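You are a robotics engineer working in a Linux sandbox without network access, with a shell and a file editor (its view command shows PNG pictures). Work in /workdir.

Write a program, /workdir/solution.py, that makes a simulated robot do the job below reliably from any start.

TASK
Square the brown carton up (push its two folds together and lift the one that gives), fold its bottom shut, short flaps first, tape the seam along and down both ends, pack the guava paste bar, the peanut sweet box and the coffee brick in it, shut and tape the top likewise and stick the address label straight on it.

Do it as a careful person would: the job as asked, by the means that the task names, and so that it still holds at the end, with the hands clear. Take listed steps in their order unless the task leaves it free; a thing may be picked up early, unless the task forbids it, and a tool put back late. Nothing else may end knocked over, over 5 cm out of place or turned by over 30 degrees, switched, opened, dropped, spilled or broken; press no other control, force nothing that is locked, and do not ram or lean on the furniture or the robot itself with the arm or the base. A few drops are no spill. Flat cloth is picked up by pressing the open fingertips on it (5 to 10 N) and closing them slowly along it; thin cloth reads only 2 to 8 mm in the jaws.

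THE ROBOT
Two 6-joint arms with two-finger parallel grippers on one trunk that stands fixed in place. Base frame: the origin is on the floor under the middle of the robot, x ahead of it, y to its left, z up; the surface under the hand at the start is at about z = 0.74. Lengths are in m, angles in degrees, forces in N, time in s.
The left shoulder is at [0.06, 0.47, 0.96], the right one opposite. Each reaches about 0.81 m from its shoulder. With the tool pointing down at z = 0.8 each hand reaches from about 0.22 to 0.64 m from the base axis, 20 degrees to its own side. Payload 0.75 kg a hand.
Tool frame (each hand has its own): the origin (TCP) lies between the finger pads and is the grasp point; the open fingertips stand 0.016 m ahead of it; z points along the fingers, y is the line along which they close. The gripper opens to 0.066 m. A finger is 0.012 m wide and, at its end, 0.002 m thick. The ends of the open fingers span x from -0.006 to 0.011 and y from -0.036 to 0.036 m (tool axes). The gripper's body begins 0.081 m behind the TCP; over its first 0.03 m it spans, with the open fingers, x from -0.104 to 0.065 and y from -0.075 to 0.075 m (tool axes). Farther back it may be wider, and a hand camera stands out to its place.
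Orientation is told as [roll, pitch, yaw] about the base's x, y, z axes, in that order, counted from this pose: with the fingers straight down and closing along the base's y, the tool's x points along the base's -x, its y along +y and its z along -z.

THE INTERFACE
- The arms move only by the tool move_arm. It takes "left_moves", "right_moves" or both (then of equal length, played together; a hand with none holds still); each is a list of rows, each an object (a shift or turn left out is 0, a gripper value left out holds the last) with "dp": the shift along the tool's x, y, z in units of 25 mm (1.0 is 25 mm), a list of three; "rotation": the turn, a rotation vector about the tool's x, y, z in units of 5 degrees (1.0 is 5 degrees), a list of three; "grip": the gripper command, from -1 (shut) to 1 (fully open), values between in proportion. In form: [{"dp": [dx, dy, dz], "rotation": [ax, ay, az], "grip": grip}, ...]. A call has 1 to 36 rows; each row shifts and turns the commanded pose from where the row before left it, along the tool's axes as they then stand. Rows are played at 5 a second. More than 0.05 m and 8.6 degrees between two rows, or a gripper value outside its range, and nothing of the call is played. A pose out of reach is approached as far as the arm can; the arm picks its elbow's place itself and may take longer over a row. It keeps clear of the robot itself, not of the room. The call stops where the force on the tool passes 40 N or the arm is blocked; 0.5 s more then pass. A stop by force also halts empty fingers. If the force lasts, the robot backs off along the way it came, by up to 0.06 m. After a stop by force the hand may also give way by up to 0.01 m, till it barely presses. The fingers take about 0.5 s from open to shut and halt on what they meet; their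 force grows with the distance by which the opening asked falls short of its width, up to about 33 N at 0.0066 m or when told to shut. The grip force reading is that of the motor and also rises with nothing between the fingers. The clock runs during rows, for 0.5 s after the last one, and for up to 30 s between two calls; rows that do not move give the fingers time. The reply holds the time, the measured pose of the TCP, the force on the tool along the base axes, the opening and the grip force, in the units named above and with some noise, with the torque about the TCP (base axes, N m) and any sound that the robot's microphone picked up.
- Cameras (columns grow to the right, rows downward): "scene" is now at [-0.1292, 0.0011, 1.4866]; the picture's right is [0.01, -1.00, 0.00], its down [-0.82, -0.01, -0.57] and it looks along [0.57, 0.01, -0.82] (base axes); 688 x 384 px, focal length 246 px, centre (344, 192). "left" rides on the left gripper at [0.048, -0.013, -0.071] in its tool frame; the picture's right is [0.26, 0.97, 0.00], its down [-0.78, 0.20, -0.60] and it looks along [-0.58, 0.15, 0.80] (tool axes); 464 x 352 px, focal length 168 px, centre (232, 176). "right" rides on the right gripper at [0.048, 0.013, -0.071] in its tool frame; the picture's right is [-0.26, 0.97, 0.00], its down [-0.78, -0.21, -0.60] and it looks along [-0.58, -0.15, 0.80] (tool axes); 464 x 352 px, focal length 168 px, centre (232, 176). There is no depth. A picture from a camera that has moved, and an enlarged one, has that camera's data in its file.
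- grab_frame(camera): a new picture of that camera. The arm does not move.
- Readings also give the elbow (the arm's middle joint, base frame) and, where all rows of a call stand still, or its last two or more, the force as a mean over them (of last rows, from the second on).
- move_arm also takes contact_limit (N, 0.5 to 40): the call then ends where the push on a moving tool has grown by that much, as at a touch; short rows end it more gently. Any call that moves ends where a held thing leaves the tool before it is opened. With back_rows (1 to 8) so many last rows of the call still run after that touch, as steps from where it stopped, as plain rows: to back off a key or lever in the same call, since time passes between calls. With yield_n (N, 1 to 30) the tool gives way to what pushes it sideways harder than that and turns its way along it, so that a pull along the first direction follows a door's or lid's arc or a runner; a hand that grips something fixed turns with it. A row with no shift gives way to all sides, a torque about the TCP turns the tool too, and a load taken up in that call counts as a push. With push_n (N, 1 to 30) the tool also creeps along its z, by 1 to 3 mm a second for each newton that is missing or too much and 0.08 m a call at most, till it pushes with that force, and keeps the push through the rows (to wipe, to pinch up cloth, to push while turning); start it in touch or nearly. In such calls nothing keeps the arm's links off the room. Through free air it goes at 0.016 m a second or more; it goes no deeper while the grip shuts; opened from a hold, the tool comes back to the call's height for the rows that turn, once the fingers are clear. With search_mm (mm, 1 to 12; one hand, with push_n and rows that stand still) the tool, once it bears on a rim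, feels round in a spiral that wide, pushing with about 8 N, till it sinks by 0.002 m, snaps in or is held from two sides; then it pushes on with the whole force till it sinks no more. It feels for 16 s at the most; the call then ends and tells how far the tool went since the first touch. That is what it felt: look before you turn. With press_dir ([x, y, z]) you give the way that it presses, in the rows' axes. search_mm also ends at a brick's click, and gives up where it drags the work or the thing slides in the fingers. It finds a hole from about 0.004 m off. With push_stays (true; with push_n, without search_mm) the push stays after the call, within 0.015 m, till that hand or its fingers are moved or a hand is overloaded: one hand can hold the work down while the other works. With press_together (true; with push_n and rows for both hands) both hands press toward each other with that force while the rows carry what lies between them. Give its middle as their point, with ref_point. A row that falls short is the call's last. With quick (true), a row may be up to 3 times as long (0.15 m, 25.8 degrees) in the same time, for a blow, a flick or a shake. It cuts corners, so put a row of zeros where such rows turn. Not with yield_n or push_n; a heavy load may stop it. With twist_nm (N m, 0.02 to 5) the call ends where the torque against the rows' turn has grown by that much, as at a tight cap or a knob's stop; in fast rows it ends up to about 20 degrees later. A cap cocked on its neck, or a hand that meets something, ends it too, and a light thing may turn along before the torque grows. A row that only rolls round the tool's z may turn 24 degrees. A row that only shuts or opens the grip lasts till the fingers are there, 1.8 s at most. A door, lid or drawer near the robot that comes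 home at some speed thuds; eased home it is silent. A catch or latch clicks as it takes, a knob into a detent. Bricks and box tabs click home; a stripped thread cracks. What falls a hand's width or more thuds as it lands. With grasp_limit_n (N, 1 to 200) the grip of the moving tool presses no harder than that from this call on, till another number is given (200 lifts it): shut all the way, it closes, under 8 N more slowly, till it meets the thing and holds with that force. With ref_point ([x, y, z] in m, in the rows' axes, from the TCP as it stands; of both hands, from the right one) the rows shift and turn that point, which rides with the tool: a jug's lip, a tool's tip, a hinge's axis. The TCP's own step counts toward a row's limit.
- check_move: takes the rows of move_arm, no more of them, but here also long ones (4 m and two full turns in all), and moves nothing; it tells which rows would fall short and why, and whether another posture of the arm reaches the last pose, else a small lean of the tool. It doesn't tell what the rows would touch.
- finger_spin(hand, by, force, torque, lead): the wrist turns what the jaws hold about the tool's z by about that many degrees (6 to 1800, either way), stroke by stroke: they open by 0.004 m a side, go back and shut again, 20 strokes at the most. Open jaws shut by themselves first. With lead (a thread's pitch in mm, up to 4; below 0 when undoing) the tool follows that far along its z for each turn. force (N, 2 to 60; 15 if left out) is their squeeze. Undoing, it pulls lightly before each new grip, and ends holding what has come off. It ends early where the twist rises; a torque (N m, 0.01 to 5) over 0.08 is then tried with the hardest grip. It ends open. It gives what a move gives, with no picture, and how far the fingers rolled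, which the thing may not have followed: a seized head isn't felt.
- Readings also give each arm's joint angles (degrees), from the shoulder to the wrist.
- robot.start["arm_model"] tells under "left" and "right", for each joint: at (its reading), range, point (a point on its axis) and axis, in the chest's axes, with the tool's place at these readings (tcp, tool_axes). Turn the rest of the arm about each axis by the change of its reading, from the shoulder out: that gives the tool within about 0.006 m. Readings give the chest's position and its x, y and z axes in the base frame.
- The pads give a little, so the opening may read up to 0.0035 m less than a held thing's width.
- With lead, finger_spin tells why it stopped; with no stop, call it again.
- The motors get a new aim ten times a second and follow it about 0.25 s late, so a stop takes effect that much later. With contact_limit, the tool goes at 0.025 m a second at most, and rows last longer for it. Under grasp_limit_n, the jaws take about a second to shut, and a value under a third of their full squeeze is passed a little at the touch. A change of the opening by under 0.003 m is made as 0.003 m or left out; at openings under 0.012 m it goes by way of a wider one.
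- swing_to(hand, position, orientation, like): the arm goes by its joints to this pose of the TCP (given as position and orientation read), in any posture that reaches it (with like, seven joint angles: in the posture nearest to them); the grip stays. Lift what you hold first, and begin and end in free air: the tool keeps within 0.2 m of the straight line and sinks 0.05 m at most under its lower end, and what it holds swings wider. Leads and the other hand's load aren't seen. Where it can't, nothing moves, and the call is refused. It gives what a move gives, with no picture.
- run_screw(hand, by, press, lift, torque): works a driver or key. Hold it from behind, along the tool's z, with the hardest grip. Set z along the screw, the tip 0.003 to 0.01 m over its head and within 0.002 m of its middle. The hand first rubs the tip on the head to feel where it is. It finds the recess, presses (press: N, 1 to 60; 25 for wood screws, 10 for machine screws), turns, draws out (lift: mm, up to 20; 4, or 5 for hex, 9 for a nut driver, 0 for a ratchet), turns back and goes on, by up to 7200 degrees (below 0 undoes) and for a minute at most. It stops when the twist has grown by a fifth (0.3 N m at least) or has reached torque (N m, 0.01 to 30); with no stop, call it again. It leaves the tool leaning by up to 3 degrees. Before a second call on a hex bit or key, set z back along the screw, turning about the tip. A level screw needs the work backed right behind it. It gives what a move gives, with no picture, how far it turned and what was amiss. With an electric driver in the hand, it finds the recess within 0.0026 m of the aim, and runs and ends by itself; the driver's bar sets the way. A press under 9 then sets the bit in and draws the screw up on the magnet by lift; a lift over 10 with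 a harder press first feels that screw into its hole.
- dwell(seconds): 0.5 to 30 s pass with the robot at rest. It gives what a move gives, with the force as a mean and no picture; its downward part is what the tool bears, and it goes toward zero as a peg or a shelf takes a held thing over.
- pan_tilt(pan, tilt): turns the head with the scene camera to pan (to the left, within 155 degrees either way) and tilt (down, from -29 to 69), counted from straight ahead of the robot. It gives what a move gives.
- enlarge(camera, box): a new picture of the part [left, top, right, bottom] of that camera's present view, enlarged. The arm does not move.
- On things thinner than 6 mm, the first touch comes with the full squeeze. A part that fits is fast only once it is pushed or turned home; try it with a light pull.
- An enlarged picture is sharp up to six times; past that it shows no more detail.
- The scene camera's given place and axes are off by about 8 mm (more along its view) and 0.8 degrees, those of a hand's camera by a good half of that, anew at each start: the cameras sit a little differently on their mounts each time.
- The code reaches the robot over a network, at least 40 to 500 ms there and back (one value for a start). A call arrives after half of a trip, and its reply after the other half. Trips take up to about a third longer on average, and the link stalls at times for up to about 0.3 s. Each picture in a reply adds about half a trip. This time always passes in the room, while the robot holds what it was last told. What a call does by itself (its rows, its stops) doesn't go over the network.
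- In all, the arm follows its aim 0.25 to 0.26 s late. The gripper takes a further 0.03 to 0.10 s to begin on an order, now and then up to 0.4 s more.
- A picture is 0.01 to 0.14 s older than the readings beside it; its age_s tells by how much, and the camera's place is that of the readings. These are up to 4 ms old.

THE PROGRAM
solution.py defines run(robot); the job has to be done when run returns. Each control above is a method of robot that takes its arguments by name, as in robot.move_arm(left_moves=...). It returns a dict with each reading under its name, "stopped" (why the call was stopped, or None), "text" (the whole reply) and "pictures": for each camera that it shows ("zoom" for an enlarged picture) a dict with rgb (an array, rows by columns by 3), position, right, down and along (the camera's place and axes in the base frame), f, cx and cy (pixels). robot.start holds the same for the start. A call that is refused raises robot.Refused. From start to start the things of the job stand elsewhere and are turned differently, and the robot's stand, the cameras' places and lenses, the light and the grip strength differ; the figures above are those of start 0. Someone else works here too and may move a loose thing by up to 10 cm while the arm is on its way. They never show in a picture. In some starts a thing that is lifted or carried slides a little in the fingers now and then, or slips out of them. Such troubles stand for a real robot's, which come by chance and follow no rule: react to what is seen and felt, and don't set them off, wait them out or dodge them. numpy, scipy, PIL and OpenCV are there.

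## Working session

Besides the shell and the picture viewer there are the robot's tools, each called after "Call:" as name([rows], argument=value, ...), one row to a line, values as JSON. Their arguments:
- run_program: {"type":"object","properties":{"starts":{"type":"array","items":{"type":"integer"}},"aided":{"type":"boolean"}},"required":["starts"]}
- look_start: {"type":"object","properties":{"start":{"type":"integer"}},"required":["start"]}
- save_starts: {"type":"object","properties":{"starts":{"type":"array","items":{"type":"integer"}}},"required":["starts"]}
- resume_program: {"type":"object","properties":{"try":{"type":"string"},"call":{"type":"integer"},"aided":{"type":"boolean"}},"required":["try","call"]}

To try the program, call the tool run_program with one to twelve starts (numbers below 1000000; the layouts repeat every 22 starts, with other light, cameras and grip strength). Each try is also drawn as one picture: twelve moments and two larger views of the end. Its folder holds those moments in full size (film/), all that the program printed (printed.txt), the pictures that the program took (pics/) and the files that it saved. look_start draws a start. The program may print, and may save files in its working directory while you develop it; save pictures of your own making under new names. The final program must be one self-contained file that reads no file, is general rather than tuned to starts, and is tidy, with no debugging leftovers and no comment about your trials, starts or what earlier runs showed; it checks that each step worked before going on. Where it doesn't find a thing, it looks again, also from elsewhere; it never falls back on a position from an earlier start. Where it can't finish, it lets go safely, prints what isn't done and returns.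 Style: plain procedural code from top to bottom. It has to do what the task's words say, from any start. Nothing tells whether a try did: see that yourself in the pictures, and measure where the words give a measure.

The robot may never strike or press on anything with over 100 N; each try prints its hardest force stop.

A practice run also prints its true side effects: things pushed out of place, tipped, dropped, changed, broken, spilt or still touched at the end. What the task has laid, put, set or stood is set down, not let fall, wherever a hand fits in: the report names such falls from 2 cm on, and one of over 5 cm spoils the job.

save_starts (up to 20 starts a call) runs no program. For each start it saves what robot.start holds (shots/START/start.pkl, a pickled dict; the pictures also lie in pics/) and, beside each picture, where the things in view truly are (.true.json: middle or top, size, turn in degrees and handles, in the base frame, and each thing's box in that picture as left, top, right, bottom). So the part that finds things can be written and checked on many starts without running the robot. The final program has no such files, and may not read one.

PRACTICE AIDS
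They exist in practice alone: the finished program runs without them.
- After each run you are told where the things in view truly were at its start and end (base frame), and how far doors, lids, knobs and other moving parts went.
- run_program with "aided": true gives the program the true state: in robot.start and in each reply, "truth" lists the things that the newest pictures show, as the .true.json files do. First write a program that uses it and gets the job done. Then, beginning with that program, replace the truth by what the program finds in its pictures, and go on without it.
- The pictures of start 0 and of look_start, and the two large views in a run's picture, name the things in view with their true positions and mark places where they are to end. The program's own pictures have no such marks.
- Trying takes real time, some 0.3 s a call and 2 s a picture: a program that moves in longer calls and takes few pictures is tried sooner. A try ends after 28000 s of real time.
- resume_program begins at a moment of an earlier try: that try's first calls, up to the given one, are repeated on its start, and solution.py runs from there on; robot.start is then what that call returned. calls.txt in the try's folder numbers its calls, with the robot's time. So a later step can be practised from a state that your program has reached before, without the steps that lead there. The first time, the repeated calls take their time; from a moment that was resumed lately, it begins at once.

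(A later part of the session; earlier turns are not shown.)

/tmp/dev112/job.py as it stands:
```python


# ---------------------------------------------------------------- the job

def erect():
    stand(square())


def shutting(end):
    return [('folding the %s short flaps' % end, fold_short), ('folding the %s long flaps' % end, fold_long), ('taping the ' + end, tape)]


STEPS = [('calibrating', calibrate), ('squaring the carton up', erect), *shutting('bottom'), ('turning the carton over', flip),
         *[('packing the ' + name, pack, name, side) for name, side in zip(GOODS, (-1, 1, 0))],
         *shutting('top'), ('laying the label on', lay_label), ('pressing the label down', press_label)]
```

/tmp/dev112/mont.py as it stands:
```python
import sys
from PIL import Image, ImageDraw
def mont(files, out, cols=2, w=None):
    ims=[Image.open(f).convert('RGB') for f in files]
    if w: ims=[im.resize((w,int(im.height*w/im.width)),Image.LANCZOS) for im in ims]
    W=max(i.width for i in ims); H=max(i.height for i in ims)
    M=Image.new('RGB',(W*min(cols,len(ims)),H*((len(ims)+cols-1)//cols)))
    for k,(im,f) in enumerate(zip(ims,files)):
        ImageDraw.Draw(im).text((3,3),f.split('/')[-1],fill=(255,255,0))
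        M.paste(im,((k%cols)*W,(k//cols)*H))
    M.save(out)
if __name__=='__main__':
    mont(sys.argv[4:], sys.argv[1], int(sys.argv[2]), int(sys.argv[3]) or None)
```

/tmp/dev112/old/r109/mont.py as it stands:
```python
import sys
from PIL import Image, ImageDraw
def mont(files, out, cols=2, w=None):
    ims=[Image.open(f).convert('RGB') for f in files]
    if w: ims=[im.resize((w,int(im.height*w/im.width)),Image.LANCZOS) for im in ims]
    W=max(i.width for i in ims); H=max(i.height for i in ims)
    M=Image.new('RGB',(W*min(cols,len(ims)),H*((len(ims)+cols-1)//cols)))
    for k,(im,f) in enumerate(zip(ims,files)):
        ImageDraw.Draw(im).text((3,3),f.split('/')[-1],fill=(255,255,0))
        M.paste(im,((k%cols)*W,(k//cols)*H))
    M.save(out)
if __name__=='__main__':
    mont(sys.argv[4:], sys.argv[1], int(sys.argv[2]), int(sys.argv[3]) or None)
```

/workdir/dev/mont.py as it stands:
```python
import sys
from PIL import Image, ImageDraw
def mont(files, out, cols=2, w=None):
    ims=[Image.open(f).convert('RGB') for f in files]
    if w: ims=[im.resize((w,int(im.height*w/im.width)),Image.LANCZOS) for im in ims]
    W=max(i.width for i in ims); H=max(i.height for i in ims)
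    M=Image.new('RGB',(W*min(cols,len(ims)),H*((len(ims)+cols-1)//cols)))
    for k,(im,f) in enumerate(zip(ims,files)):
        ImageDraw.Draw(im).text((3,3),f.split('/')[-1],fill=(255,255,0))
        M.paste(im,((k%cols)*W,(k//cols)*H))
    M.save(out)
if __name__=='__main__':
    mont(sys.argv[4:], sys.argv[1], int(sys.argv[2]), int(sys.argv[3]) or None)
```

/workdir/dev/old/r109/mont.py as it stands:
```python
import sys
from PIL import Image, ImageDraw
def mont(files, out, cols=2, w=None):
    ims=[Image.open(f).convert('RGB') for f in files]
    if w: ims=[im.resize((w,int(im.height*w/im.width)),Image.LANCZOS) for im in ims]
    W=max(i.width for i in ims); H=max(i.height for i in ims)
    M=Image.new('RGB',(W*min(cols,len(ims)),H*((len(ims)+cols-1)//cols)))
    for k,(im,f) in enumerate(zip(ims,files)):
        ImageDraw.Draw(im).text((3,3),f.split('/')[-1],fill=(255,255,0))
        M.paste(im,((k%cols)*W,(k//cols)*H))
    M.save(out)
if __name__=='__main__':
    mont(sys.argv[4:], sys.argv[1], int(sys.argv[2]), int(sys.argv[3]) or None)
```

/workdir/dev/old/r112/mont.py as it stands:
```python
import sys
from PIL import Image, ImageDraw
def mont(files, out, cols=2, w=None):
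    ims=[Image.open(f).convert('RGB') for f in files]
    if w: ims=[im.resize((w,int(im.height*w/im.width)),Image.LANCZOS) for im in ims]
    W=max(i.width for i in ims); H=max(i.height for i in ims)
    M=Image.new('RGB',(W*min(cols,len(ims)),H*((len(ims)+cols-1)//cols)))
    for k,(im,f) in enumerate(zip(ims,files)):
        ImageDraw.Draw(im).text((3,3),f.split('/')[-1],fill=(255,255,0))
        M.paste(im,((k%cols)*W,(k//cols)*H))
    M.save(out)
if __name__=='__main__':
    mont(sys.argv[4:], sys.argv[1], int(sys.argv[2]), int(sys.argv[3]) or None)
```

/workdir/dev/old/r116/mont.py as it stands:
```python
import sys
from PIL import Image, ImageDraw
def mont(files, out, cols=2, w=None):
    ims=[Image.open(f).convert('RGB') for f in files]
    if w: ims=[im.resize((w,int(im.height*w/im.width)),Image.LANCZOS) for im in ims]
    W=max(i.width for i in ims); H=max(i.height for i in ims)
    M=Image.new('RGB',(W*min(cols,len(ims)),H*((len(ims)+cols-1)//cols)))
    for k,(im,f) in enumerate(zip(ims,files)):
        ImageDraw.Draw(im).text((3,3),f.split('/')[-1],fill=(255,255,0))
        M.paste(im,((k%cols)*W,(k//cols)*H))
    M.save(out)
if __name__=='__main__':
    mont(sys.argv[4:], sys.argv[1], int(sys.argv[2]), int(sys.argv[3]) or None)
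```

```bash
cd /workdir/dev; cat tape.py
```

```text
# ---------------------------------------------------------------- taping

ROLLER, HANDLE, BUTT = V(0.1415, -0.0505, 0), V(-0.047, -0.017, -0.006), V(-0.125, -0.017, 0)
CLEAR = V(55, -18, 115, -50, 55, -10)


def gun_hold(slant):
    """The tool's axes in the gun's, with the fingers at that slant to the handle."""
    return rot(Y, -slant) @ DOWN @ rot(Z, 180)


def gun_pose(roller, yaw, lean):
    """The hand's pose that stands the gun on its roller there, with the handle leaning ahead along the seam."""
    x = rot(along(yaw), -lean) @ -Z
    R = np.stack([x, np.cross(-along(yaw), x), -along(yaw)], 1) @ S['gun'][1].T
    return roller - R @ S['gun'][0], R


def held_gun(*x):
    """The gun's origin and axes in the tool's, when it sits that far from its usual place."""
    G = turned(V(*x[3:])) @ gun_hold(47).T
    return V(*x[:3]) - G @ HANDLE, G


def note_gun(x):
    origin, G = held_gun(*x)
    S['gun'] = origin + G @ ROLLER, G
    bear('right', 4.5, origin + G @ V(0.02, 0, 0), S['gun'][0])


def holds_gun():
    return holds('right', 0.012, 0.035)


def see_gun():
    """See how the gun sits in the hand."""
    def shape(*x):
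        origin, G = held_gun(*x)
        return placed(BAND + GUN, p + R @ origin, R @ G)
    p, R = now('right')
    pictures = [picture('right'), close_up(p - 0.05 * Z, 0.55)]
    x = fit(pictures, shape, np.zeros(6), V(0.005, 0.002, 0.005, 2, 4, 2), trust=100); tell('gun', x * ([1000] * 3 + [1] * 3), shares(pictures, shape(*x))); fitted(pictures, shape(*x))
    require(holds_gun() and shares(pictures, shape(*x))[1] > 0.65, 'the tape gun is not in the hand')
    note_gun(x)
    require(np.linalg.norm(x[:3]) < 0.016 and x[4] > -10, 'the tape gun has slid in the fingers')


def gun_grasp(x, z, slant, point=HANDLE):
    """The hand z over its hold on the lying gun, turned with it as far as the wrist allows."""
    p = V(*x[:2], GUN_LEVEL + z) + rot(Z, x[2]) @ point
    out = heading(p - SHOULDER['right'])
    turn = wrap(x[2] - out)
    return p, rot(Z, out + (min(turn, -12) if turn < 6 else max(turn, 12))) @ gun_hold(slant)


def roller():
    p, R = now('right')
    return p + R @ S['gun'][0]


def take_gun():
    def over(z):
        return gun_grasp(x, z, slant)
    x, roll = find_gun()
    require(not roll, 'the tape gun has fallen over')
    slant = max(range(20, -21, -10), key=lambda a: min(0, *(margin('right', gun_grasp(x, z, a)) for z in (0, 0.17)))); tell('slant', slant)
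    swing('right', over(0.14))
    go('right', over(0.045), grip=0.5, hold=1)
    learn('right')
    x = stays(lying_gun, x, 0.6, 'right')
    go('right', over(0), speed=0.06)
    grip('right', -1, grasp_limit_n=200); sh('shut','right')
    if not holds_gun():
        grip('right', 0.6)
        raise Trouble('the tape gun is not between the fingers')
    if 'gun place' not in S or np.linalg.norm((x - S.pop('gun left', x))[:2]) > 0.025:
        S['gun place'] = V(max(x[0], 0.395), *x[1:])
    note_gun(np.zeros(6))
    go('right', over(0.17), speed=0.08)
    for squeeze in (16, 200):  # eased for a moment, the grip lets the gun swing down to its rest against the hand
        go('right', over(0.17), grip=-1, grasp_limit_n=squeeze, hold=5); sh('eased','right')
    if abs(wrap(x[2] - S['gun place'][2])) > 25:
        go('right', over(0.26), speed=0.08)
        glide({'right': joints('right', gun_grasp(S['gun place'], 0.26, 20))})


def lay_gun():
    """Lift the gun clear of the carton and lay it back, nose first; it pivots in the fingers till it lies flat."""
    def over(z):
        return gun_grasp(S['gun place'], z, 28, ROLLER - S['gun'][1].T @ S['gun'][0])
    p, R = now('right')
    go('right', (p + max(TABLE + INVERTED + 0.05 - roller()[2], 0) * Z, R), speed=0.1, push=0 * Z)
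    glide({'right': CLEAR}, pace=0.35)
    glide({'right': joints('right', over(0.2))})
    go('right', over(0.13), speed=0.1)
    learn('right')
    go('right', over(0.015), speed=0.06)
    go('right', over(0.015), push_n=7, press_dir=list(over(0)[1].T @ -Z), hold=10); sh('laid','right')
    bear('right')
    grip('right', 0.6)
    go('right', over(0.04), speed=0.05)
    go('right', over(0.16))


def near_its_place(x, roll, distance, turn):
    return not roll and np.linalg.norm(x[:2] - S['gun place'][:2]) < distance and abs(wrap(x[2] - S['gun place'][2])) < turn


def gun_is_back():
    x, roll = find_gun()
    if near_its_place(x, roll, 0.03, 20):
        S['gun left'] = x
        return True


def drag_gun(p, goal):
    """Press the shut fingertips on the fallen gun, at the point p of its top, and draw it into the clear."""
    azimuth = np.clip(heading(p - goal), -10, 90)
    R = aim(azimuth, 30)
    down = {'push_n': 9, 'press_dir': list(R.T @ -Z)}
    swing('right', back(tip(p + 0.05 * Z, R), 0.06))
    go('right', tip(p + 0.015 * Z, R), grip=-1, speed=0.06, hold=1)
    learn('right')
    go('right', tip(p + 0.015 * Z, R), hold=15, **down); sh('ongun','right'); snap('ongun')
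    go('right', [tip(V(x, goal[1], p[2] + 0.015), R) for x in (p[0], goal[0])], speed=0.05, hold=2, **down); sh('dragged','right'); snap('dragged')
    withdraw()


def clear_gun():
    """Bring the fallen gun near its place, with room round its handle. Returns how it then lies."""
    goal = V(0.48, S['gun place'][1], 0)
    for _ in range(4):
        (m, yaw), (x, roll) = find_carton(), find_gun(); say('fetch', x, roll)
        p, R = gun_rest(*x, roll)
        if near_its_place(x, roll, 0.08, 40):
            break
        if np.linalg.norm((p - goal)[:2] * (1, 1.5)) > 0.11:
            drag_gun(p + R @ V(0.025, 0, 0) + (0.055 if roll % 180 else 0.028) * Z, goal)
        elif np.all(np.abs((p - 0.125 * R[:, 0] - m) @ rot(Z, yaw))[:2] < (0.2, 0.235)) and not stands_at(ASIDE):
            carry(ASIDE)
        else:
            break
    else:
        raise Trouble('the tape gun cannot be got at')
    return x, roll


def fetch_gun():
    """Raise the fallen gun by the end of its handle till it hangs, and lay it down by its place, right way up."""
    def over(z, tilt, skew):
        p, R = gun_rest(*x, roll)
        p = np.maximum(p + R @ BUTT, (-1, -1, TABLE + 0.02))
        return p + z * Z, aim(x[2] + 180 * (roll in (90, 180)) + skew, tilt)
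    def lowering(ahead, z, tilt, lean=0):
        return V(0.295 + ahead, S['gun place'][1] + BUTT[1], GUN_LEVEL + z), rot(X, lean) @ aim(0, tilt)
    withdraw()
    x, roll = clear_gun()
    if near_its_place(x, roll, 0.08, 40):
        return
    hold = max([(tilt, skew) for skew in (0, -12, 12) for tilt in (0, -10, 10, -20, 20)],
               key=lambda a: min(1, *(margin('right', over(z, *a)) for z in (0, 0.12)))); say('hold', hold, over(0, *hold)[0], joints('right', over(0, *hold)).round())
    swing('right', over(0.12, *hold))
    go('right', over(0.045, *hold), grip=0.8, hold=1)
    learn('right')
    x = stays(lambda *y: lying_gun(*y, roll), x, 0.6, 'right')
    go('right', over(0, *hold), speed=0.06)
    grip('right', -1, grasp_limit_n=200); sh('gripped','right'); snap('gripped')
    try:
        require(holds_gun(), 'the tape gun is not between the fingers')
        bear('right', 4.5)
        p, R = over(0.32, 0, hold[1])
        out = (p - SHOULDER['right']) * (1, 1, 0)
        go('right', [over(0.12, *hold), (p - max(np.linalg.norm(out) - 0.45, 0) * unit(out), R)], speed=0.08); sh('hanging','right'); snap('hanging')
        glide({'right': joints('right', lowering(0.2, 0.32, 0))}, pace=0.5)
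        go('right', lowering(0.24, 0.3, 55), turn=25); sh('tilted','right'); snap('tilted')
        require(holds_gun(), 'the tape gun has slipped out of the fingers')
        go('right', [lowering(*w) for w in ((0.14, 0.25, 45), (0.06, 0.18, 30), (0.015, 0.09, 12), (0, 0.012, 0))], speed=0.05)
        if roll % 180:  # it comes down on its edge, and has to be leant over toward its plate
            go('right', lowering(0, 0.015, 0, 42), turn=20); sh('down','right'); snap('down')
        else:
            go('right', lowering(0, 0.012, 0), push_n=4, hold=6); sh('down','right'); snap('down')
    except Trouble:
        if holds_gun():
            shift('right', (GUN_LEVEL - S['goal']['right'][0][2]) * Z, contact_limit=15)
        raise
    finally:
        bear('right')
        grip('right', 0.6)
    withdraw()
    require(near_its_place(*find_gun(), 0.2, 40), 'the tape gun does not lie right way up')


def hold_seam(m, yaw):
    """Press both long flaps shut with the left hand's fingers astride the seam."""
    def fingers(z):
        return poke(m + 0.07 * along(yaw + 90) + (S['rim'] + z) * Z, yaw - 90, 48)
    swing('left', fingers(0.14), V(0, 0, 0, -90, 0, 90))
    go('left', fingers(0.075), grip=1)
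    arrive('left')
    carton_stays()
    go('left', fingers(0.018), speed=0.05, push=-12 * Z)
    go('left', fingers(0.008), speed=0.02, grip=0.3, push=-16 * Z)
    press('left', 20); sh('held','left',a=True)


def find_seam():
    """The middle and turn of the shut carton, put right by the dark line between its flaps where that shows."""
    def darkness(x):
        line = m + x[0] * along(yaw) + (S['rim'] + 0.002) * Z + np.outer(np.linspace(-0.115, 0.03, 50), along(yaw + x[1] + 90))
        left, middle, right = sample(P, light, V(*[line + d * along(yaw) for d in (-0.003, 0, 0.003)]))
        return np.clip(np.minimum(left, right) - middle, 0, 0.4).mean()
    x = confirm(carton(S['rim'], 90, 90, 90), S['carton'], 0.8, trust=40)
    require(x is not None, 'the carton has shifted')
    m, yaw = V(*x[:2], TABLE), x[2]
    P = close_up(m + S['rim'] * Z, 0.4)
    light = np.log(grey(P).astype('f') + 10)
    best = max(((n, turn) for n in np.arange(-0.012, 0.012, 0.0005) for turn in np.arange(-4, 4, 0.4)), key=darkness); tell('seam', V(*best), darkness(best))
    return (m + best[0] * along(yaw), yaw + best[1]) if darkness(best) > 0.15 else (m, yaw)


def run_tape():
    """Roll a strip up the far wall, along the seam and down the near wall, and cut it there."""
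    def at(e, z, lean, n=0.007):
        return gun_pose(m + e * along(yaw + 90) + n * along(yaw) + (rim + 0.002 + z) * Z, yaw, lean)
    def roll(way, push, speed=0.025, **options):
        """Returns whether tape was heard to come off the roll."""
        go('right', [at(*w) for w in way], speed=speed, push=push, **options); rolled(way[-1], m, yaw, rim, S['r'].get('heard'))
        return 'rip' in S['r'].get('heard', '')
    def roll_on(*places):
        for e in places:
            down = list(at(e, 0, 0)[1].T @ -Z)
            any(roll([(e, 0.012, 0)], 2 * t - 12 * Z, 0.035, push_n=newtons, press_dir=down, hold=1) for newtons in (10, 12, 14))
            require(abs(roller()[2] - TABLE - rim - 0.014) < 0.014, 'the roller is not on the carton')
    def make_height():
        S['cmd']['right'] = S['cmd']['right'][0] - lag('right') * Z, S['cmd']['right'][1]
    def droop():
        """How far the roller has sunk by prying the jaws apart."""
        return 8 * (width('right') - shut)
    def anchor(z):
        return poke(m + 0.058 * along(yaw) - 0.02 * t + (rim + z) * Z, -100, 50)
    carton_stays()
    (m, yaw), rim = carton_place(), S['rim']
    go('right', [at(-0.18, 0.19 - rim, 10, -0.19), at(-0.18, 0.125 - rim, 3, -0.19)], speed=0.12, turn=25)
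    learn('right')
    hold_seam(m, yaw)
    m, yaw = find_seam()
    t, end, shut = along(yaw + 90), 0.1355, width('right')
    see_gun(); rolled((-0.18,0.125-rim,3), m, yaw, rim)
    go('right', [at(-0.18, 0.125 - rim, 3, -0.1), at(-0.17, -0.04, 9, 0), at(-0.155, -0.06, 9, 0)], speed=0.08)
    arrive('right')
    stuck = False
    for z in (-0.053, -0.031, -0.008):
        stuck |= any(roll([(-end + 0.01, z, 9, -0.001)], newtons * t + 2 * Z, hold=2) for newtons in (5, 7))
        make_height()
    require(stuck, 'the tape does not stick to the far end')
    roll([(-end + 0.002, 0.01, 9), (-end + 0.006, 0.02, 9)], 0 * t)
    make_height()
    roll([(-end + 0.01, 0.025, 9), (-0.095, 0.024, 0)], 0 * t)
    roll_on(-0.092, -0.074, -0.056, -0.038, -0.02)
    S.update(short=90, near=90, far=90)
    p, R = S['goal']['left']
    go('left', [(p + 0.05 * Z, R), (p + V(0, 0.16, 0.08), R)], push=0 * Z)
    swing('left', back(anchor(0.05), 0.08))
    roll_on(0, 0.02, 0.04, 0.06)
    go('left', anchor(0.03), grip=0.4)
    learn('left')
    go('left', anchor(0.004), speed=0.04, push=-10 * Z)
    press('left', 20)
    roll_on(0.078, 0.096)
    last = 0.114 + lag('right') @ t
    roll_on(last)
    roll([(last, 0.036, 0)], 1 * t, 0.03)
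    roll([(0.138, 0.034, 40), (0.157, 0.022, 56, 0.01), (0.157, -0.01, 56, 0.01)], 1 * t, 0.04)
    make_height()
    roll([(0.152, -0.02, 56, 0.01)], 0 * t)
    for z, pushes in ((-0.02, (2, 4, 6.5)), (-0.053, (4, 6.5))):
        any(roll([(end - 0.005, z + droop(), 56, 0.01)], -newtons * t, hold=1) for newtons in pushes)
    z = -0.053 + droop()
    for lean in (46, 38, 32):
        roll([(end - 0.007, z, lean)], -5 * t, turn=12)
    roll([(end + 0.012, -0.045, 45), (end + 0.015, 0.0, 52), (0.13, 0.035, 55)], 0 * t, 0.05)


def taped():
    """Whether there is tape all along the seam and down both ends; the right hand's camera looks at the far one."""
    def shows(P, *places):
        """Whether the tape's redder colour shows at these places, against the bare card to both sides."""
        light = np.log(cv2.GaussianBlur(P['rgb'].astype('f'), (0, 0), 2) + 2.5)
        lines = V(*[[top + e * t + n * along(yaw) - depth * Z for e, depth in places] for n in (-0.045, 0, 0.045)])
        left, middle, right = sample(P, light[..., 0] - light[..., 1], lines); tell('tape', middle - np.maximum(left, right)); keep('taped' if len(places) > 2 else 'far', P, m=m, yaw=yaw, rim=S['rim'])
        return np.all(middle - np.maximum(left, right) > 0.06)
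    m, yaw = find_carton()
    t, top, end = along(yaw + 90), m + (S['rim'] + 0.002) * Z, 0.1235
    if not shows(close_up(top - 0.03 * Z, 0.55), *[(e, 0) for e in np.linspace(-0.11, 0.11, 12)], (end, 0.012), (end, 0.03)):
        return False
    p, R = top - 0.225 * t - 0.11 * along(yaw) + (0.084 - 0.3 * S['rim']) * Z, aim(45, 20, -90)
    swing('right', (p + 0.07 * Z, R), V(0, 0, 0, 0, 60, -100))
    go('right', (p, R), grip=1)
    picture('right')
    P = close_up(top - end * t - 0.04 * Z, 0.3, 'right')
    withdraw()
    return shows(P, (-end, 0.01), (-end, 0.03))


def tape():
    if holds_gun():
        lay_gun()
    if 'gun place' in S and 'gun left' not in S:
        fetch_gun()
    carry(TAPING)
    done = S['near'] == 90 and taped()
    if not done or not gun_is_back():
        take_gun()
        try:
            if not done:
                run_tape()
        finally:
            if holds_gun():
                lay_gun()
        withdraw()
        require(gun_is_back(), 'the tape gun is not back in its place')
        require(taped(), 'the tape is not all along the seam and down both ends')
```

```bash
cd /workdir/dev; cat core.py
```

```text
import re
from contextlib import suppress
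import numpy as np
import cv2
from scipy.optimize import least_squares, minimize
from scipy.spatial.transform import Rotation as Rot

X, Y, Z = np.eye(3)
DOWN = np.diag([-1.0, 1.0, -1.0])
HANDS = ('left', 'right')
SIDE = {'left': 1, 'right': -1}
SHOULDER = {'left': np.array([0.06, 0.47, 0.96]), 'right': np.array([0.06, -0.47, 0.96])}
HEAD = np.array([-0.13, 0.0, 1.49])
TABLE = 0.74
TIP = 0.0155
STIFFNESS = np.array([78.0, 750.0, 700.0, 33.0, 110.0, 8.0])
SENSE = {'left': np.array([-1, 1, 1, -1, 1, -1]), 'right': np.ones(6)}
PARK = (-10, -15, 100, 0, 80, 0)
S = {}


class Trouble(Exception):
    """A step could not be done."""


# ---------------------------------------------------------------- geometry

def V(*a):
    return np.array(a, float)


def unit(v):
    return np.asarray(v, float) / np.linalg.norm(v)


def rot(axis, deg):
    return cv2.Rodrigues(unit(axis) * np.radians(deg))[0]


def turned(v):
    return cv2.Rodrigues(np.radians(v))[0]


def rotvec(R):
    return Rot.from_matrix(R).as_rotvec(degrees=True)


def wrap(a, period=360.0):
    return (a + period / 2) % period - period / 2


def heading(v):
    return np.degrees(np.arctan2(v[1], v[0]))


def along(deg):
    return V(np.cos(np.radians(deg)), np.sin(np.radians(deg)), 0)


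def frame(z, y):
    """Tool axes with the fingers along z, closing as nearly as may be along y."""
    z = unit(z)
    y = unit(y - z * (z @ y))
    return np.stack([np.cross(y, z), y, z], 1)


def aim(azimuth, tilt, roll=0.0):
    """Tool axes with the fingers tilted from straight down toward the azimuth."""
    return rot(Z, azimuth) @ rot(Y, -tilt) @ DOWN @ rot(Z, roll)


def tip(p, R):
    """The pose that puts the middle of the fingertips at p."""
    return p - TIP * R[:, 2], R


def poke(p, azimuth, tilt):
    return tip(p, aim(azimuth, tilt))


def between(a, b, t):
    return a[0] + (b[0] - a[0]) * t, a[1] @ turned(rotvec(a[1].T @ b[1]) * t)


def forward(h, q):
    """Pose of the TCP at the joint angles q."""
    R, p = rot(Z, q[0]) @ rot(Y, q[1]), SHOULDER[h]
    p = p + R @ V(0.06, 0, 0.3)
    R = R @ rot(Y, q[2])
    p = p + 0.3 * R[:, 2]
    R = R @ rot(Z, q[3]) @ rot(Y, q[4]) @ rot(Z, q[5])
    return p + 0.2 * R[:, 2], R


def joints(h, pose, near=np.zeros(6)):
    """Joint angles for a pose, with the wrist in the posture nearest to `near`."""
    p, R = pose
    w = p - 0.2 * R[:, 2] - SHOULDER[h]
    d = np.clip(np.linalg.norm(w), 0.05, 0.6055)
    lift = np.degrees(np.arctan2(np.hypot(w[0], w[1]), w[2]))
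    upper = lift - np.degrees(np.arccos((0.0036 + d * d) / (0.61188 * d)))
    lower = lift + np.degrees(np.arccos((d * d - 0.0036) / (0.6 * d)))
    M = (rot(Z, heading(w)) @ rot(Y, lower)).T @ R
    bend, a = np.degrees(np.arccos(np.clip(M[2, 2], -1, 1))), heading(M[:, 2])
    if abs(wrap(a - near[3])) > 90:
        a, bend = a + 180, -bend
    a = near[3] + wrap(a - near[3])
    roll = heading(((rot(Z, a) @ rot(Y, bend)).T @ M)[:, 0])
    return V(heading(w), upper - 11.31, lower - upper + 11.31, a, bend, near[5] + wrap(roll - near[5]))


def margin(h, pose, near=np.zeros(6)):
    """Degrees that the tightest joint has to spare at a pose."""
    q = joints(h, pose, near)
    return min(103 + SIDE[h] * q[0], 68 - q[1], q[2] - 24, 165 - q[2], 172 - abs(q[3]), 123 - q[4], q[4] + 100, 172 - abs(q[5]))


# ---------------------------------------------------------------- arms

def take(reply):
    if 'left_position' in reply:
        S['r'] = reply
    note(reply)
    return reply


def wait(seconds):
    take(S['robot'].dwell(seconds=seconds))


def told(h):
    """The hand's pose as the motors tell it."""
    r = S['r']
    return V(*r[h + '_position']), Rot.from_euler('xyz', r[h + '_orientation'], degrees=True).as_matrix() @ DOWN


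def read_joints(h):
    return joints(h, told(h), np.delete(S['r'][h + '_joint angles'], 2) * SENSE[h]) + S['offset'][h]


def now(h):
    return forward(h, read_joints(h))


def width(h):
    return S['r'][h + '_gripper_width']


def holds(h, least=0.001, most=0.064):
    return least < width(h) < most and S['r'][h + '_grip_force'] > 5


def torques(h, q, push, point=TIP * Z):
    """Joint torques with which a point that rides with the tool pushes with the given force."""
    R, p, axes, points = np.eye(3), SHOULDER[h], [], []
    for axis, angle, link in zip((Z, Y, Y, Z, Y, Z), q, (0 * Z, V(0.06, 0, 0.3), 0.3 * Z, 0 * Z, 0.2 * Z, point)):
        axes.append(R @ axis)
        points.append(p)
        R = R @ rot(axis, angle)
        p = p + R @ link
    return np.cross(axes, p - np.array(points)) @ push


def give(h, d):
    """How far the fingertips yield along d for each newton."""
    return np.sum(torques(h, S['q'][h], d) ** 2 / STIFFNESS)


def lead(h, q):
    """What the command has to lie beyond the joint angles q, for sag, friction and the push asked."""
    upper, hand = 0.306 * np.sin(np.radians(q[1] + 11.3)), 0.7 * torques(h, q, -Z)
    hand[1] = 0.15 * forward(h, q)[1][:, 2] @ along(q[0])
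    drag = V(0.15, 0.52 + 1.6 * max(upper, 0), 0.52, 0.22, 0.27, 0.25)
    sag = V(0, -0.45 - 3.3 * upper - 1.9 * hand[1], -0.4, -1.6 * hand[3], -0.15 * np.cos(np.radians(q[3])) - 1.6 * hand[4], 0)
    effort = torques(h, q, S['push'][h], S['point'][h]) + torques(h, q, *S['load'][h])
    return drag * S['slip'][h] + sag + S['bias'][h] + np.degrees(effort / STIFFNESS) - S['offset'][h]


def bear(h, weight=0.0, middle=0 * Z, point=TIP * Z):
    """Note what the hand carries, and with which point of that it will push; both in the tool's axes."""
    S['load'][h], S['point'][h] = (weight * Z, middle), point


def adopt(h):
    """Take the place where the hand is for the place where it should be."""
    S['goal'][h], S['q'][h] = now(h), read_joints(h)


def settle(h, push):
    """Start afresh from the readings, knowing only with what force the hand pushes."""
    adopt(h)
    S['push'][h] = push
    S['cmd'][h] = forward(h, S['q'][h] + lead(h, S['q'][h]))[0], S['cmd'][h][1]


def begin(robot):
    S.update(robot=robot, goal={}, q={}, cmd={}, slip={}, bias={}, push={}, point={}, load={}, whole={}, taken={}, drifted=set(HANDS))
    S.update(offset={h: np.zeros(6) for h in HANDS}, mount={c: np.zeros(6) for c in HANDS + ('scene',)})
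    take(robot.start)
    for h in HANDS:
        S['slip'][h], S['bias'][h], S['push'][h] = np.zeros(6), np.zeros(6), np.zeros(3)
        bear(h)
        adopt(h)
        S['cmd'][h] = forward(h, S['q'][h] + lead(h, S['q'][h]))


def commands(paths, push):
    """For each row, the pose to send to each hand, so that it passes its path with the push asked."""
    count = len(next(iter(paths.values())))
    steps = {h: (f - S['push'][h]) / count for h, f in push.items()}
    sent = [{h: S['cmd'][h] for h in paths}]
    for k in range(count):
        row, last = {}, sent[-1]
        for h, path in paths.items():
            q = joints(h, path[k], S['q'][h])
            check_reach(h, path[k], q)
            S['push'][h] = S['push'][h] + steps.get(h, 0)
            S['slip'][h] = np.clip(S['slip'][h] + (q - S['q'][h]) / 0.2, -1, 1)
            S['q'][h], S['goal'][h], row[h] = q, path[k], forward(h, q + lead(h, q))
        n = 1 + int(max(max(np.linalg.norm(row[h][0] - last[h][0]) / 0.048,
                            np.linalg.norm(rotvec(last[h][1].T @ row[h][1])) / 8.4) for h in paths))
        sent += [{h: between(last[h], row[h], (i + 1) / n) for h in paths} for i in range(n)]
    return sent


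def play(paths, grips, push=None, **options):
    """Play poses at five a second, easing over to the push asked."""
    everything = commands(paths, push or {})
    for first in range(0, len(everything) - 1, 36):
        sent, rows = everything[first:first + 37], {}
        for h in paths:
            rows[h + '_moves'] = [{'dp': (a[h][1].T @ (b[h][0] - a[h][0]) / 0.025).tolist(),
                                   'rotation': (rotvec(a[h][1].T @ b[h][1]) / 5).tolist(),
                                   **({'grip': float(grips[h])} if h in grips else {})} for a, b in zip(sent, sent[1:])]
        reply = take(S['robot'].move_arm(**rows, **options))
        S['cmd'].update(sent[-1])
        if first + 37 >= len(everything):
            S['q'].update({h: joints(h, S['goal'][h], read_joints(h)) for h in paths if abs(read_joints(h) - S['q'][h])[3] > 90})
        why = reply['stopped'] or next((key for key in reply if 'out of reach' in key), None)
        if why or 'push_n' in options:
            S['drifted'] |= set(paths)
        if why:
            said(why)
            row = re.search(r'row (\d+)', why)
            for h in paths:
                adopt(h)
                S['push'][h] = np.zeros(3)
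                if not reply['stopped']:
                    S['cmd'][h] = forward(h, S['q'][h] + lead(h, S['q'][h]))
                elif row and "row's line" in why:
                    k = min(int(row.group(1)), len(sent) - 1)
                    (a, _), (b, R) = sent[k - 1][h], sent[k][h]
                    S['cmd'][h] = a + (b - a) * ((told(h)[0] - a) @ (b - a)) / ((b - a) @ (b - a) + 1e-9), R
                else:
                    S['cmd'][h] = told(h)
            raise Trouble('a move was cut short (%s)' % why.split(';')[0])


def move(left=None, right=None, speed=0.18, turn=35, grips=None, hold=0, **options):
    """Move one or both hands in straight lines through a pose or a list of poses."""
    ways = {h: w if isinstance(w, list) else [w] for h, w in zip(HANDS, (left, right)) if w is not None}
    paths, last = {h: [] for h in ways}, dict(S['goal'])
    for k in range(max(len(w) for w in ways.values())):
        goal = {h: w[min(k, len(w) - 1)] for h, w in ways.items()}
        n = max(max(np.linalg.norm(goal[h][0] - last[h][0]) / speed,
                    np.linalg.norm(rotvec(last[h][1].T @ goal[h][1])) / turn) for h in ways)
        n = max(1, int(np.ceil(5 * n - 1e-6)))
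        for h in ways:
            paths[h] += [between(last[h], goal[h], (i + 1) / n) for i in range(n)]
        last.update(goal)
    play({h: paths[h] + [last[h]] * hold for h in ways}, grips or {}, **options)


def glide(goal, pace=1.0):
    """Move the arms evenly to these joint angles."""
    rows = 1 + int(max(np.abs((q - S['q'][h]) / (6, 6, 7, 9, 9, 12)).max() for h, q in goal.items()) / pace)
    play({h: [forward(h, S['q'][h] + (q - S['q'][h]) * (k + 1) / rows) for k in range(rows)] for h, q in goal.items()}, {})


def swing(h, pose, near=np.zeros(6)):
    """Go to a pose by the joints, into the wrist posture nearest to `near`."""
    def reaches(q):
        slip = np.clip((q - S['q'][h]) / 0.2, -1, 1)
        S['slip'][h], S['bias'][h], S['push'][h] = slip, np.zeros(6), np.zeros(3)
        p, R = forward(h, q + lead(h, q))
        with suppress(S['robot'].Refused):
            reply = take(S['robot'].swing_to(hand=h, position=p.tolist(), like=np.insert(q * SENSE[h], 2, 0).tolist(),
                                             orientation=Rot.from_matrix(R @ DOWN).as_euler('xyz', degrees=True).tolist()))
            S['goal'][h], S['q'][h], S['cmd'][h] = forward(h, q), q, (p, R)
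            S['drifted'].discard(h)
            require(not reply['stopped'], 'the %s arm met something' % h)
            return True
        said('swing refused %s %s' % (S['q'][h].round(), q.round()))
    goal = joints(h, pose, near)
    if not reaches(goal):
        for q in ((goal + S['q'][h]) / 2 + V(0, -8, -5, 0, 0, 0), goal):
            if not reaches(q):
                glide({h: q})


def park(*hands):
    """Take the hands up and aside, out of the scene camera's way."""
    for h in hands:
        swing(h, forward(h, PARK * SENSE[h]))


def back(pose, d):
    return pose[0] - d * pose[1][:, 2], pose[1]


def withdraw():
    """Draw the hands back and up from wherever they are, as far as the arms allow, and park them."""
    for h in HANDS:
        if not holds(h):
            bear(h)
        if np.abs(S['q'][h] - PARK * SENSE[h]).max() > 3:
            for way in (-0.06 * S['goal'][h][1][:, 2], 0.08 * Z + 0.04 * unit(SHOULDER[h] - S['goal'][h][0])):
                if S['goal'][h][0][2] < 1.04:
                    with suppress(Trouble):
                        shift(h, way, push=0 * Z)
            park(h)


def put_back(h, hanging=0):
    """Set what the hand holds down where it was taken; in an arc if its far end (1) or near end (-1) hangs down."""
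    def arc(a):
        return p + 0.1 * np.sin(a) * Z - 0.08 * hanging * (1 - np.cos(a)) * R[:, 0] * (1, 1, 0), R
    (p, R), posture = S['taken'].pop(h)
    withdraw()
    swing(h, (arc(1.3)[0] + 0.07 * Z, R), posture)
    go(h, arc(1.3), speed=0.05)
    learn(h)
    go(h, [arc(a) for a in (1, 0.7, 0.35, 0)], speed=0.04, hold=1); sh('put',h)
    bear(h)
    grip(h, min(width(h) / 0.033 - 0.3, 1))
    go(h, back((p, R), 0.07), speed=0.06)
    withdraw()


def attempt(step, *args):
    """Do a step, beginning it again if it goes wrong."""
    for _ in range(5):
        try:
            return step(*args)
        except Trouble as trouble:
            failed(step, trouble)
            withdraw()
    return step(*args)


def go(h, way, grip=None, push=None, **options):
    move(**{h: way}, grips=None if grip is None else {h: grip}, push=None if push is None else {h: push}, **options)


def shift(h, d, **options):
    go(h, (S['goal'][h][0] + d, S['goal'][h][1]), **options)


def grip(h, value, **options):
    play({h: [S['goal'][h]]}, {h: value}, **options)


def press(h, newtons):
    """Lean on what is under the fingertips, and go on leaning."""
    go(h, S['goal'][h], push_n=newtons, press_dir=list(S['goal'][h][1].T @ -Z), push_stays=True, hold=8)
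    settle(h, -newtons * Z)


def learn(*hands):
    """In free air: learn by how much the joints miss their aim, and allow for it from now on."""
    for h in hands:
        p, R = now(h)
        if h in S['drifted']:
            S['drifted'].discard(h)
            S['cmd'][h], p = (S['cmd'][h][0] - lag(h), S['cmd'][h][1]), S['goal'][h][0]
        miss = S['q'][h] - joints(h, (p, R), S['q'][h])
        if abs(S['q'][h][4]) < 15:
            miss[5], miss[3] = miss[5] + miss[3], 0
        S['bias'][h] = np.clip(S['bias'][h] + miss, -5, 5)


def arrive(*hands, within=0.003):
    """In free air: make good what the hands still miss of their aim."""
    for _ in range(3):
        if max(np.linalg.norm(lag(h)) for h in hands) < within:
            return
        learn(*hands)
        move(**{h: S['goal'][h] for h in hands}, hold=1)


def require(condition, complaint):
    if not condition:
        raise Trouble(complaint)


def lag(h):
    """From where the hand is to where it should be."""
    return S['goal'][h][0] - now(h)[0]
```

```bash
cd /workdir/dev; cat job.py things.py; cat x14.py; ls ../runs/169_start10/ ../runs/169_start8 | head -120
```

```text
# ---------------------------------------------------------------- the job

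def shutting(end):
    return [('folding the %s short flaps' % end, fold_short), ('folding the %s long flaps' % end, fold_long), ('taping the ' + end, tape)]


STEPS = [('calibrating', calibrate), ('squaring the carton up', square), ('standing it on end', stand),
         *shutting('bottom'), ('turning the carton over', flip),
         *[('packing the ' + name, pack, name, side) for name, side in zip(GOODS, (-1, 1, 0))],
         *shutting('top'), ('laying the label on', lay_label), ('pressing the label down', press_label)]


def let_go():
    """Put back whatever the hands still hold, and take them out of the way."""
    for needed, action, *args in ((holds_ware(), put_back, 'left'), ('right' in S['taken'], put_back, 'right'),
                                  (holds_gun(), lay_gun), (True, withdraw)):
        if needed:
            with suppress(Trouble, S['robot'].Refused):
                action(*args)


def run(robot):
    begin(robot)
    for k, (_, step, *args) in enumerate(STEPS):
        try:
            attempt(step, *args)
        except (Trouble, robot.Refused) as trouble:
            let_go()
            print('Stopped, because %s. Not done: %s.' % (trouble, ', '.join(name for name, *_ in STEPS[k:])))
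            return
    print('The carton is packed, taped and labelled.')


# ---------------------------------------------------------------- the things' shapes

GOODS = {'guava paste bar': ('red', V(0.11, 0.055, 0.038), 3.0), 'peanut sweet box': ('orange', V(0.125, 0.056, 0.038), 1.6),
         'coffee brick': ('green', V(0.13, 0.057, 0.042), 2.0)}
GUN = [('orange', drum(0.0355, 0.011, 0.052, -0.024, 0.024)), ('red', drum(0.0355, 0.011, 0.036, 0.026)),
       ('red', block((-0.153, -0.0268, -0.014), (-0.025, -0.0078, 0.014)))]
GUN_BACK = [GUN[0], ('red', drum(0.0355, 0.011, 0.036, -0.024)),
            ('grey', np.insert(V((-45, -28), (-45, 26), (68, 25), (148, -47), (141, -57)), 2, -27, axis=1) / 1000),
            ('red', block((-0.153, -0.0268, -0.014), (-0.055, -0.0078, 0.014)))]
BAND = [('amber', np.r_[drum(0.1415, -0.0505, 0.0125, -0.024, 0.024), drum(0.087, 0.015, 0, -0.024, 0.024)])]
LABEL = [('white', block((-0.057, -0.038, 0), (0.057, 0.038, 0)))]
INVERTED, UPRIGHT, GUN_LEVEL, FEEDER = 0.187, 0.1025, 0.769, 0.815


def flat_on(parts, z):
    """A shape for fit(): the parts, lying level at the height z."""
    return lambda x, y, yaw: placed(parts, V(x, y, z), rot(Z, yaw))


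def ware(name):
    colour, size, _ = GOODS[name]
    return flat_on([(colour, block(-size / 2, size / 2))], TABLE + size[2] / 2)


def gun_rest(x, y, yaw, roll=0):
    """The origin and axes of the tape gun, lying on its plate or rolled from there by quarter turns."""
    quarters = round(roll / 90) % 4
    rise, pitch = ((0, 0), (0.016, 7), (0, 0), (0.02, 22))[quarters]
    return V(x, y, GUN_LEVEL + rise), rot(Z, yaw) @ rot(Y, -pitch) @ rot(X, 90 * quarters)


def lying_gun(*x):
    p, R = gun_rest(*x)
    return placed(GUN if R[:, 2] @ (HEAD - p) > 0 else GUN_BACK, p, R)


def tube(x, y, yaw, angle=2):
    """The carton lying on its front wall, whose middle is at x, y, with the side walls raised by the angle."""
    up = 0.17 * rot(X, -max(angle, 2)) @ -Y
    ring = [V(0, e, z) + k * up for e in (-0.1225, 0.1225) for k in (0, 1) for z in (0.001, 0.007)]
    return placed([('brown', V(*[p + u * X for p in ring for u in (-0.135, 0.135)]))], V(x, y, TABLE), rot(Z, yaw))


def carton(rim, short, near, far):
    """The standing carton, with its short flaps and its near and far long flap bent in by these angles."""
    parts = []
    for s, long in ((-1, near), (1, far)):
        parts.append(block((-0.082, -0.002, 0), (0.082, 0.002, 0.085)) @ rot(X, s * short).T + V(0, s * 0.1215, rim - 0.003))
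        parts.append(block((-0.002, -0.118, 0), (0.002, 0.118, 0.085)) @ rot(Y, -s * long).T + V(s * 0.0865, 0, rim))
    parts.append(block((-0.0885, -0.1235, 0), (0.0885, 0.1235, rim)))
    return flat_on([('brown', points) for points in parts], TABLE)


def confirm(shape, guess, span, camera='scene', trust=0.0):
    """The figures of a thing that should be near the guess, from an enlarged picture; None if it isn't there."""
    colour, points = shape(*guess)[-1]
    P = close_up(points.mean(0), span, camera)
    x = fit([P], shape, guess, V(0.008, 0.008, 4, 8)[:len(guess)], trust)
    visible, coloured, spilt = shares([P], shape(*x)); seen(P, shape, guess, x, camera, visible, coloured, spilt, trust)
    least = {'brown': 0.86 if trust else 0.92, 'not blue': 0.9}.get(colour, 0.77)
    return x if visible > 0.4 and coloured > least and (spilt < 0.4 or colour != 'brown') else None


def find(what, shape, turns, side, span, region=None):
    """Look for a thing on the table: with the head, and with the hands from several places if the head fails or has misled them."""
    spots = [(x, s * y) for x, y in ((0.36, 0.35), (0.46, 0.45), (0.34, 0.2), (0.3, 0.55)) for s in ([side] if side else (1, -1))]
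    region = region or ((0.26, 0 if side > 0 else -0.65), (0.85, 0 if side < 0 else 0.65))
    for spot in spots + [None] if S.pop('misled', False) else [None, None] + spots:
        camera = 'scene'
        if spot:
            camera = HANDS[spot[1] < 0]
            swing(camera, (V(*spot, 1.08), DOWN))
            wait(0.5)
        P = picture(camera)
        if side and 'carton' in S:  # shaded card would pass for orange
            maps(P)['orange'][cv2.dilate(paint(P, standing(*S['carton']))['brown'], np.ones((13, 13))) > 0] = 0
        for guess in search(P, shape, [np.atleast_1d(turn) for turn in turns], region):
            x = confirm(shape, guess, span, camera)
            x = x if x is None else confirm(shape, x, span, camera)
            if x is not None and within(x, region) and framed(P, shape(*x)):
                return x
        withdraw()
    raise Trouble('the %s is nowhere to be seen' % what)


def find_ware(name):
    return find(name, ware(name), range(0, 180, 15), 1, 0.4)


def find_gun():
    """The place and turn of the tape gun, and its roll, which is 0 if it lies right way up."""
    turns = [(yaw, roll) for yaw in range(-180, 180, 10) for roll in range(0, 360, 90)]
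    x = find('tape gun', lying_gun, turns, -1, 0.7, ((0.3, -0.58), (0.82, 0.12)))
    return x[:3], round(x[3] / 90) % 4 * 90


def standing(x, y, yaw, shut=0):
    """The standing carton, as far as it has been folded, or with its long flaps as far in as `shut`."""
    return carton(S['rim'], S['short'], max(S['near'], shut), max(S['far'], shut))(x, y, yaw)


def carton_place():
    return V(*S['carton'][:2], TABLE), S['carton'][2]


def find_carton():
    """The middle and turn of the standing carton."""
    x = confirm(standing, S['carton'], 0.8)
    if x is None:
        x = find('carton', standing, [(S['carton'][2] + turn, shut) for turn in range(-45, 46, 15) for shut in (0, 52, 90)], 0, 0.8)
        if x[3] > 35:
            S['near'] = S['far'] = max(S['far'], min(x[3], 90))
    S['carton'] = x[:3]
    return carton_place()


def stays(shape, x, span, camera='scene', trust=40):
    """Make sure, with the hands close to a thing, that it has not been moved. Returns where it is seen."""
    again = confirm(shape, x, span, camera, trust)
    if again is None and camera in HANDS:
        again = confirm(lambda *y: [('not blue', points) for _, points in shape(*y)], x, span, camera, trust)
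    if again is None or np.linalg.norm((again - x)[:2]) > 0.015 or abs(again[2] - x[2]) > 6:
        S['misled'] = camera in HANDS
        raise Trouble('something was moved while the hand was on its way')
    return again


def carton_stays():
    stays(standing, S['carton'], 0.8, trust=400)
def main(robot):
    """let the gun go on purpose, on its way to the carton or back"""
    import random
    rnd = random.Random(int(1e4 * robot.start['left_position'][0]))
    do_steps(0, 4)
    real = run_tape
    def dropping():
        globals()['run_tape'] = real
        (m, yaw), rim = carton_place(), S['rim']
        goal = gun_pose(m - 0.18 * along(yaw + 90) - 0.19 * along(yaw) + 0.192 * Z, yaw, 10)
        k = rnd.uniform(0.1, 1.0); say('drop at', round(k, 2), 'call', S['calls'])
        go('right', between(S['goal']['right'], goal, k), speed=0.12, turn=25)
        grip('right', 0.3); wait(1); snap('dropped'); say('dropped, call', S['calls'])
        raise Trouble('dropped')
    globals()['run_tape'] = dropping
    do_steps(5, 5); snap('end')
../runs/169_start10/:
calls.txt
film
film.png
log.txt
pics
printed.txt
s01_table.json
s01_table.png
s02_trouble.json
s02_trouble.png
s03_table.json
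s03_table.png
s04_table.json
s04_table.png
s05_stand.json
s05_stand.png
s06_stays_red3.json
s06_stays_red3.png
s07_dropped.json
s07_dropped.png
s08_trouble.json
s08_trouble.png
s09_ongun.json
s09_ongun.png
s10_dragged.json
s10_dragged.png
s11_stays_red4.json
s11_stays_red4.png
s12_gripped.json
s12_gripped.png
s13_hanging.json
s13_hanging.png
s14_tilted.json
s14_tilted.png
s15_down.json
s15_down.png
s16_stays_red3.json
s16_stays_red3.png
s17_fit.json
s17_fit.png
s18_fit.json
s18_fit.png
s19_taped.json
s19_taped.png
s20_trouble.json
s20_trouble.png
s21_taped.json
s21_taped.png
s22_stays_red3.json
s22_stays_red3.png
s23_fit.json
s23_fit.png
s24_fit.json
s24_fit.png
s25_taped.json
s25_taped.png
s26_trouble.json
s26_trouble.png
s27_taped.json
s27_taped.png
s28_stays_red3.json
s28_stays_red3.png
s29_fit.json
s29_fit.png
s30_fit.json
s30_fit.png
s31_taped.json
s31_taped.png
s32_trouble.json
s32_trouble.png
s33_taped.json
s33_taped.png
s34_stays_red3.json
s34_stays_red3.png
s35_fit.json
s35_fit.png
s36_fit.json
s36_fit.png
s37_taped.json
s37_taped.png
s38_far.json
s38_far.png
s39_end.json
s39_end.png
solution.py

../runs/169_start8:
calls.txt
film
film.png
log.txt
pics
printed.txt
s01_table.json
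s01_table.png
s02_stand.json
s02_stand.png
s03_stays_red3.json
s03_stays_red3.png
s04_dropped.json
s04_dropped.png
s05_trouble.json
s05_trouble.png
s06_poor_red4.json
s06_poor_red4.png
s07_poor_red3.json
s07_poor_red3.png
s08_poor_red4.json
s08_poor_red4.png
s09_poor_red3.json
s09_poor_red3.png
s10_poor_red4.json
s10_poor_red4.png
s11_poor_red3.json
s11_poor_red3.png
s12_poor_red4.json
s12_poor_red4.png
s13_poor_red3.json
s13_poor_red3.png
```

```bash
cd /workdir/dev; grep -nE "tape |seam|FAIL|failed|gun \[|roll" ../runs/169_start10/printed.txt | cut -c1-220 | head -150; python3 mont.py /tmp/m.png 2 800 ../runs/169_start10/s19_taped.png ../runs/169_start10/s25_taped.png ../runs/169_start10/s31_taped.png ../runs/169_start10/s37_taped.png
```

```text
9:TROUBLE #400 652s the tape is not all along the seam and down both ends | tape:1479
10:TROUBLE #482 798s the tape is not all along the seam and down both ends | tape:1479
11:TROUBLE #562 942s the tape is not all along the seam and down both ends | tape:1479
```

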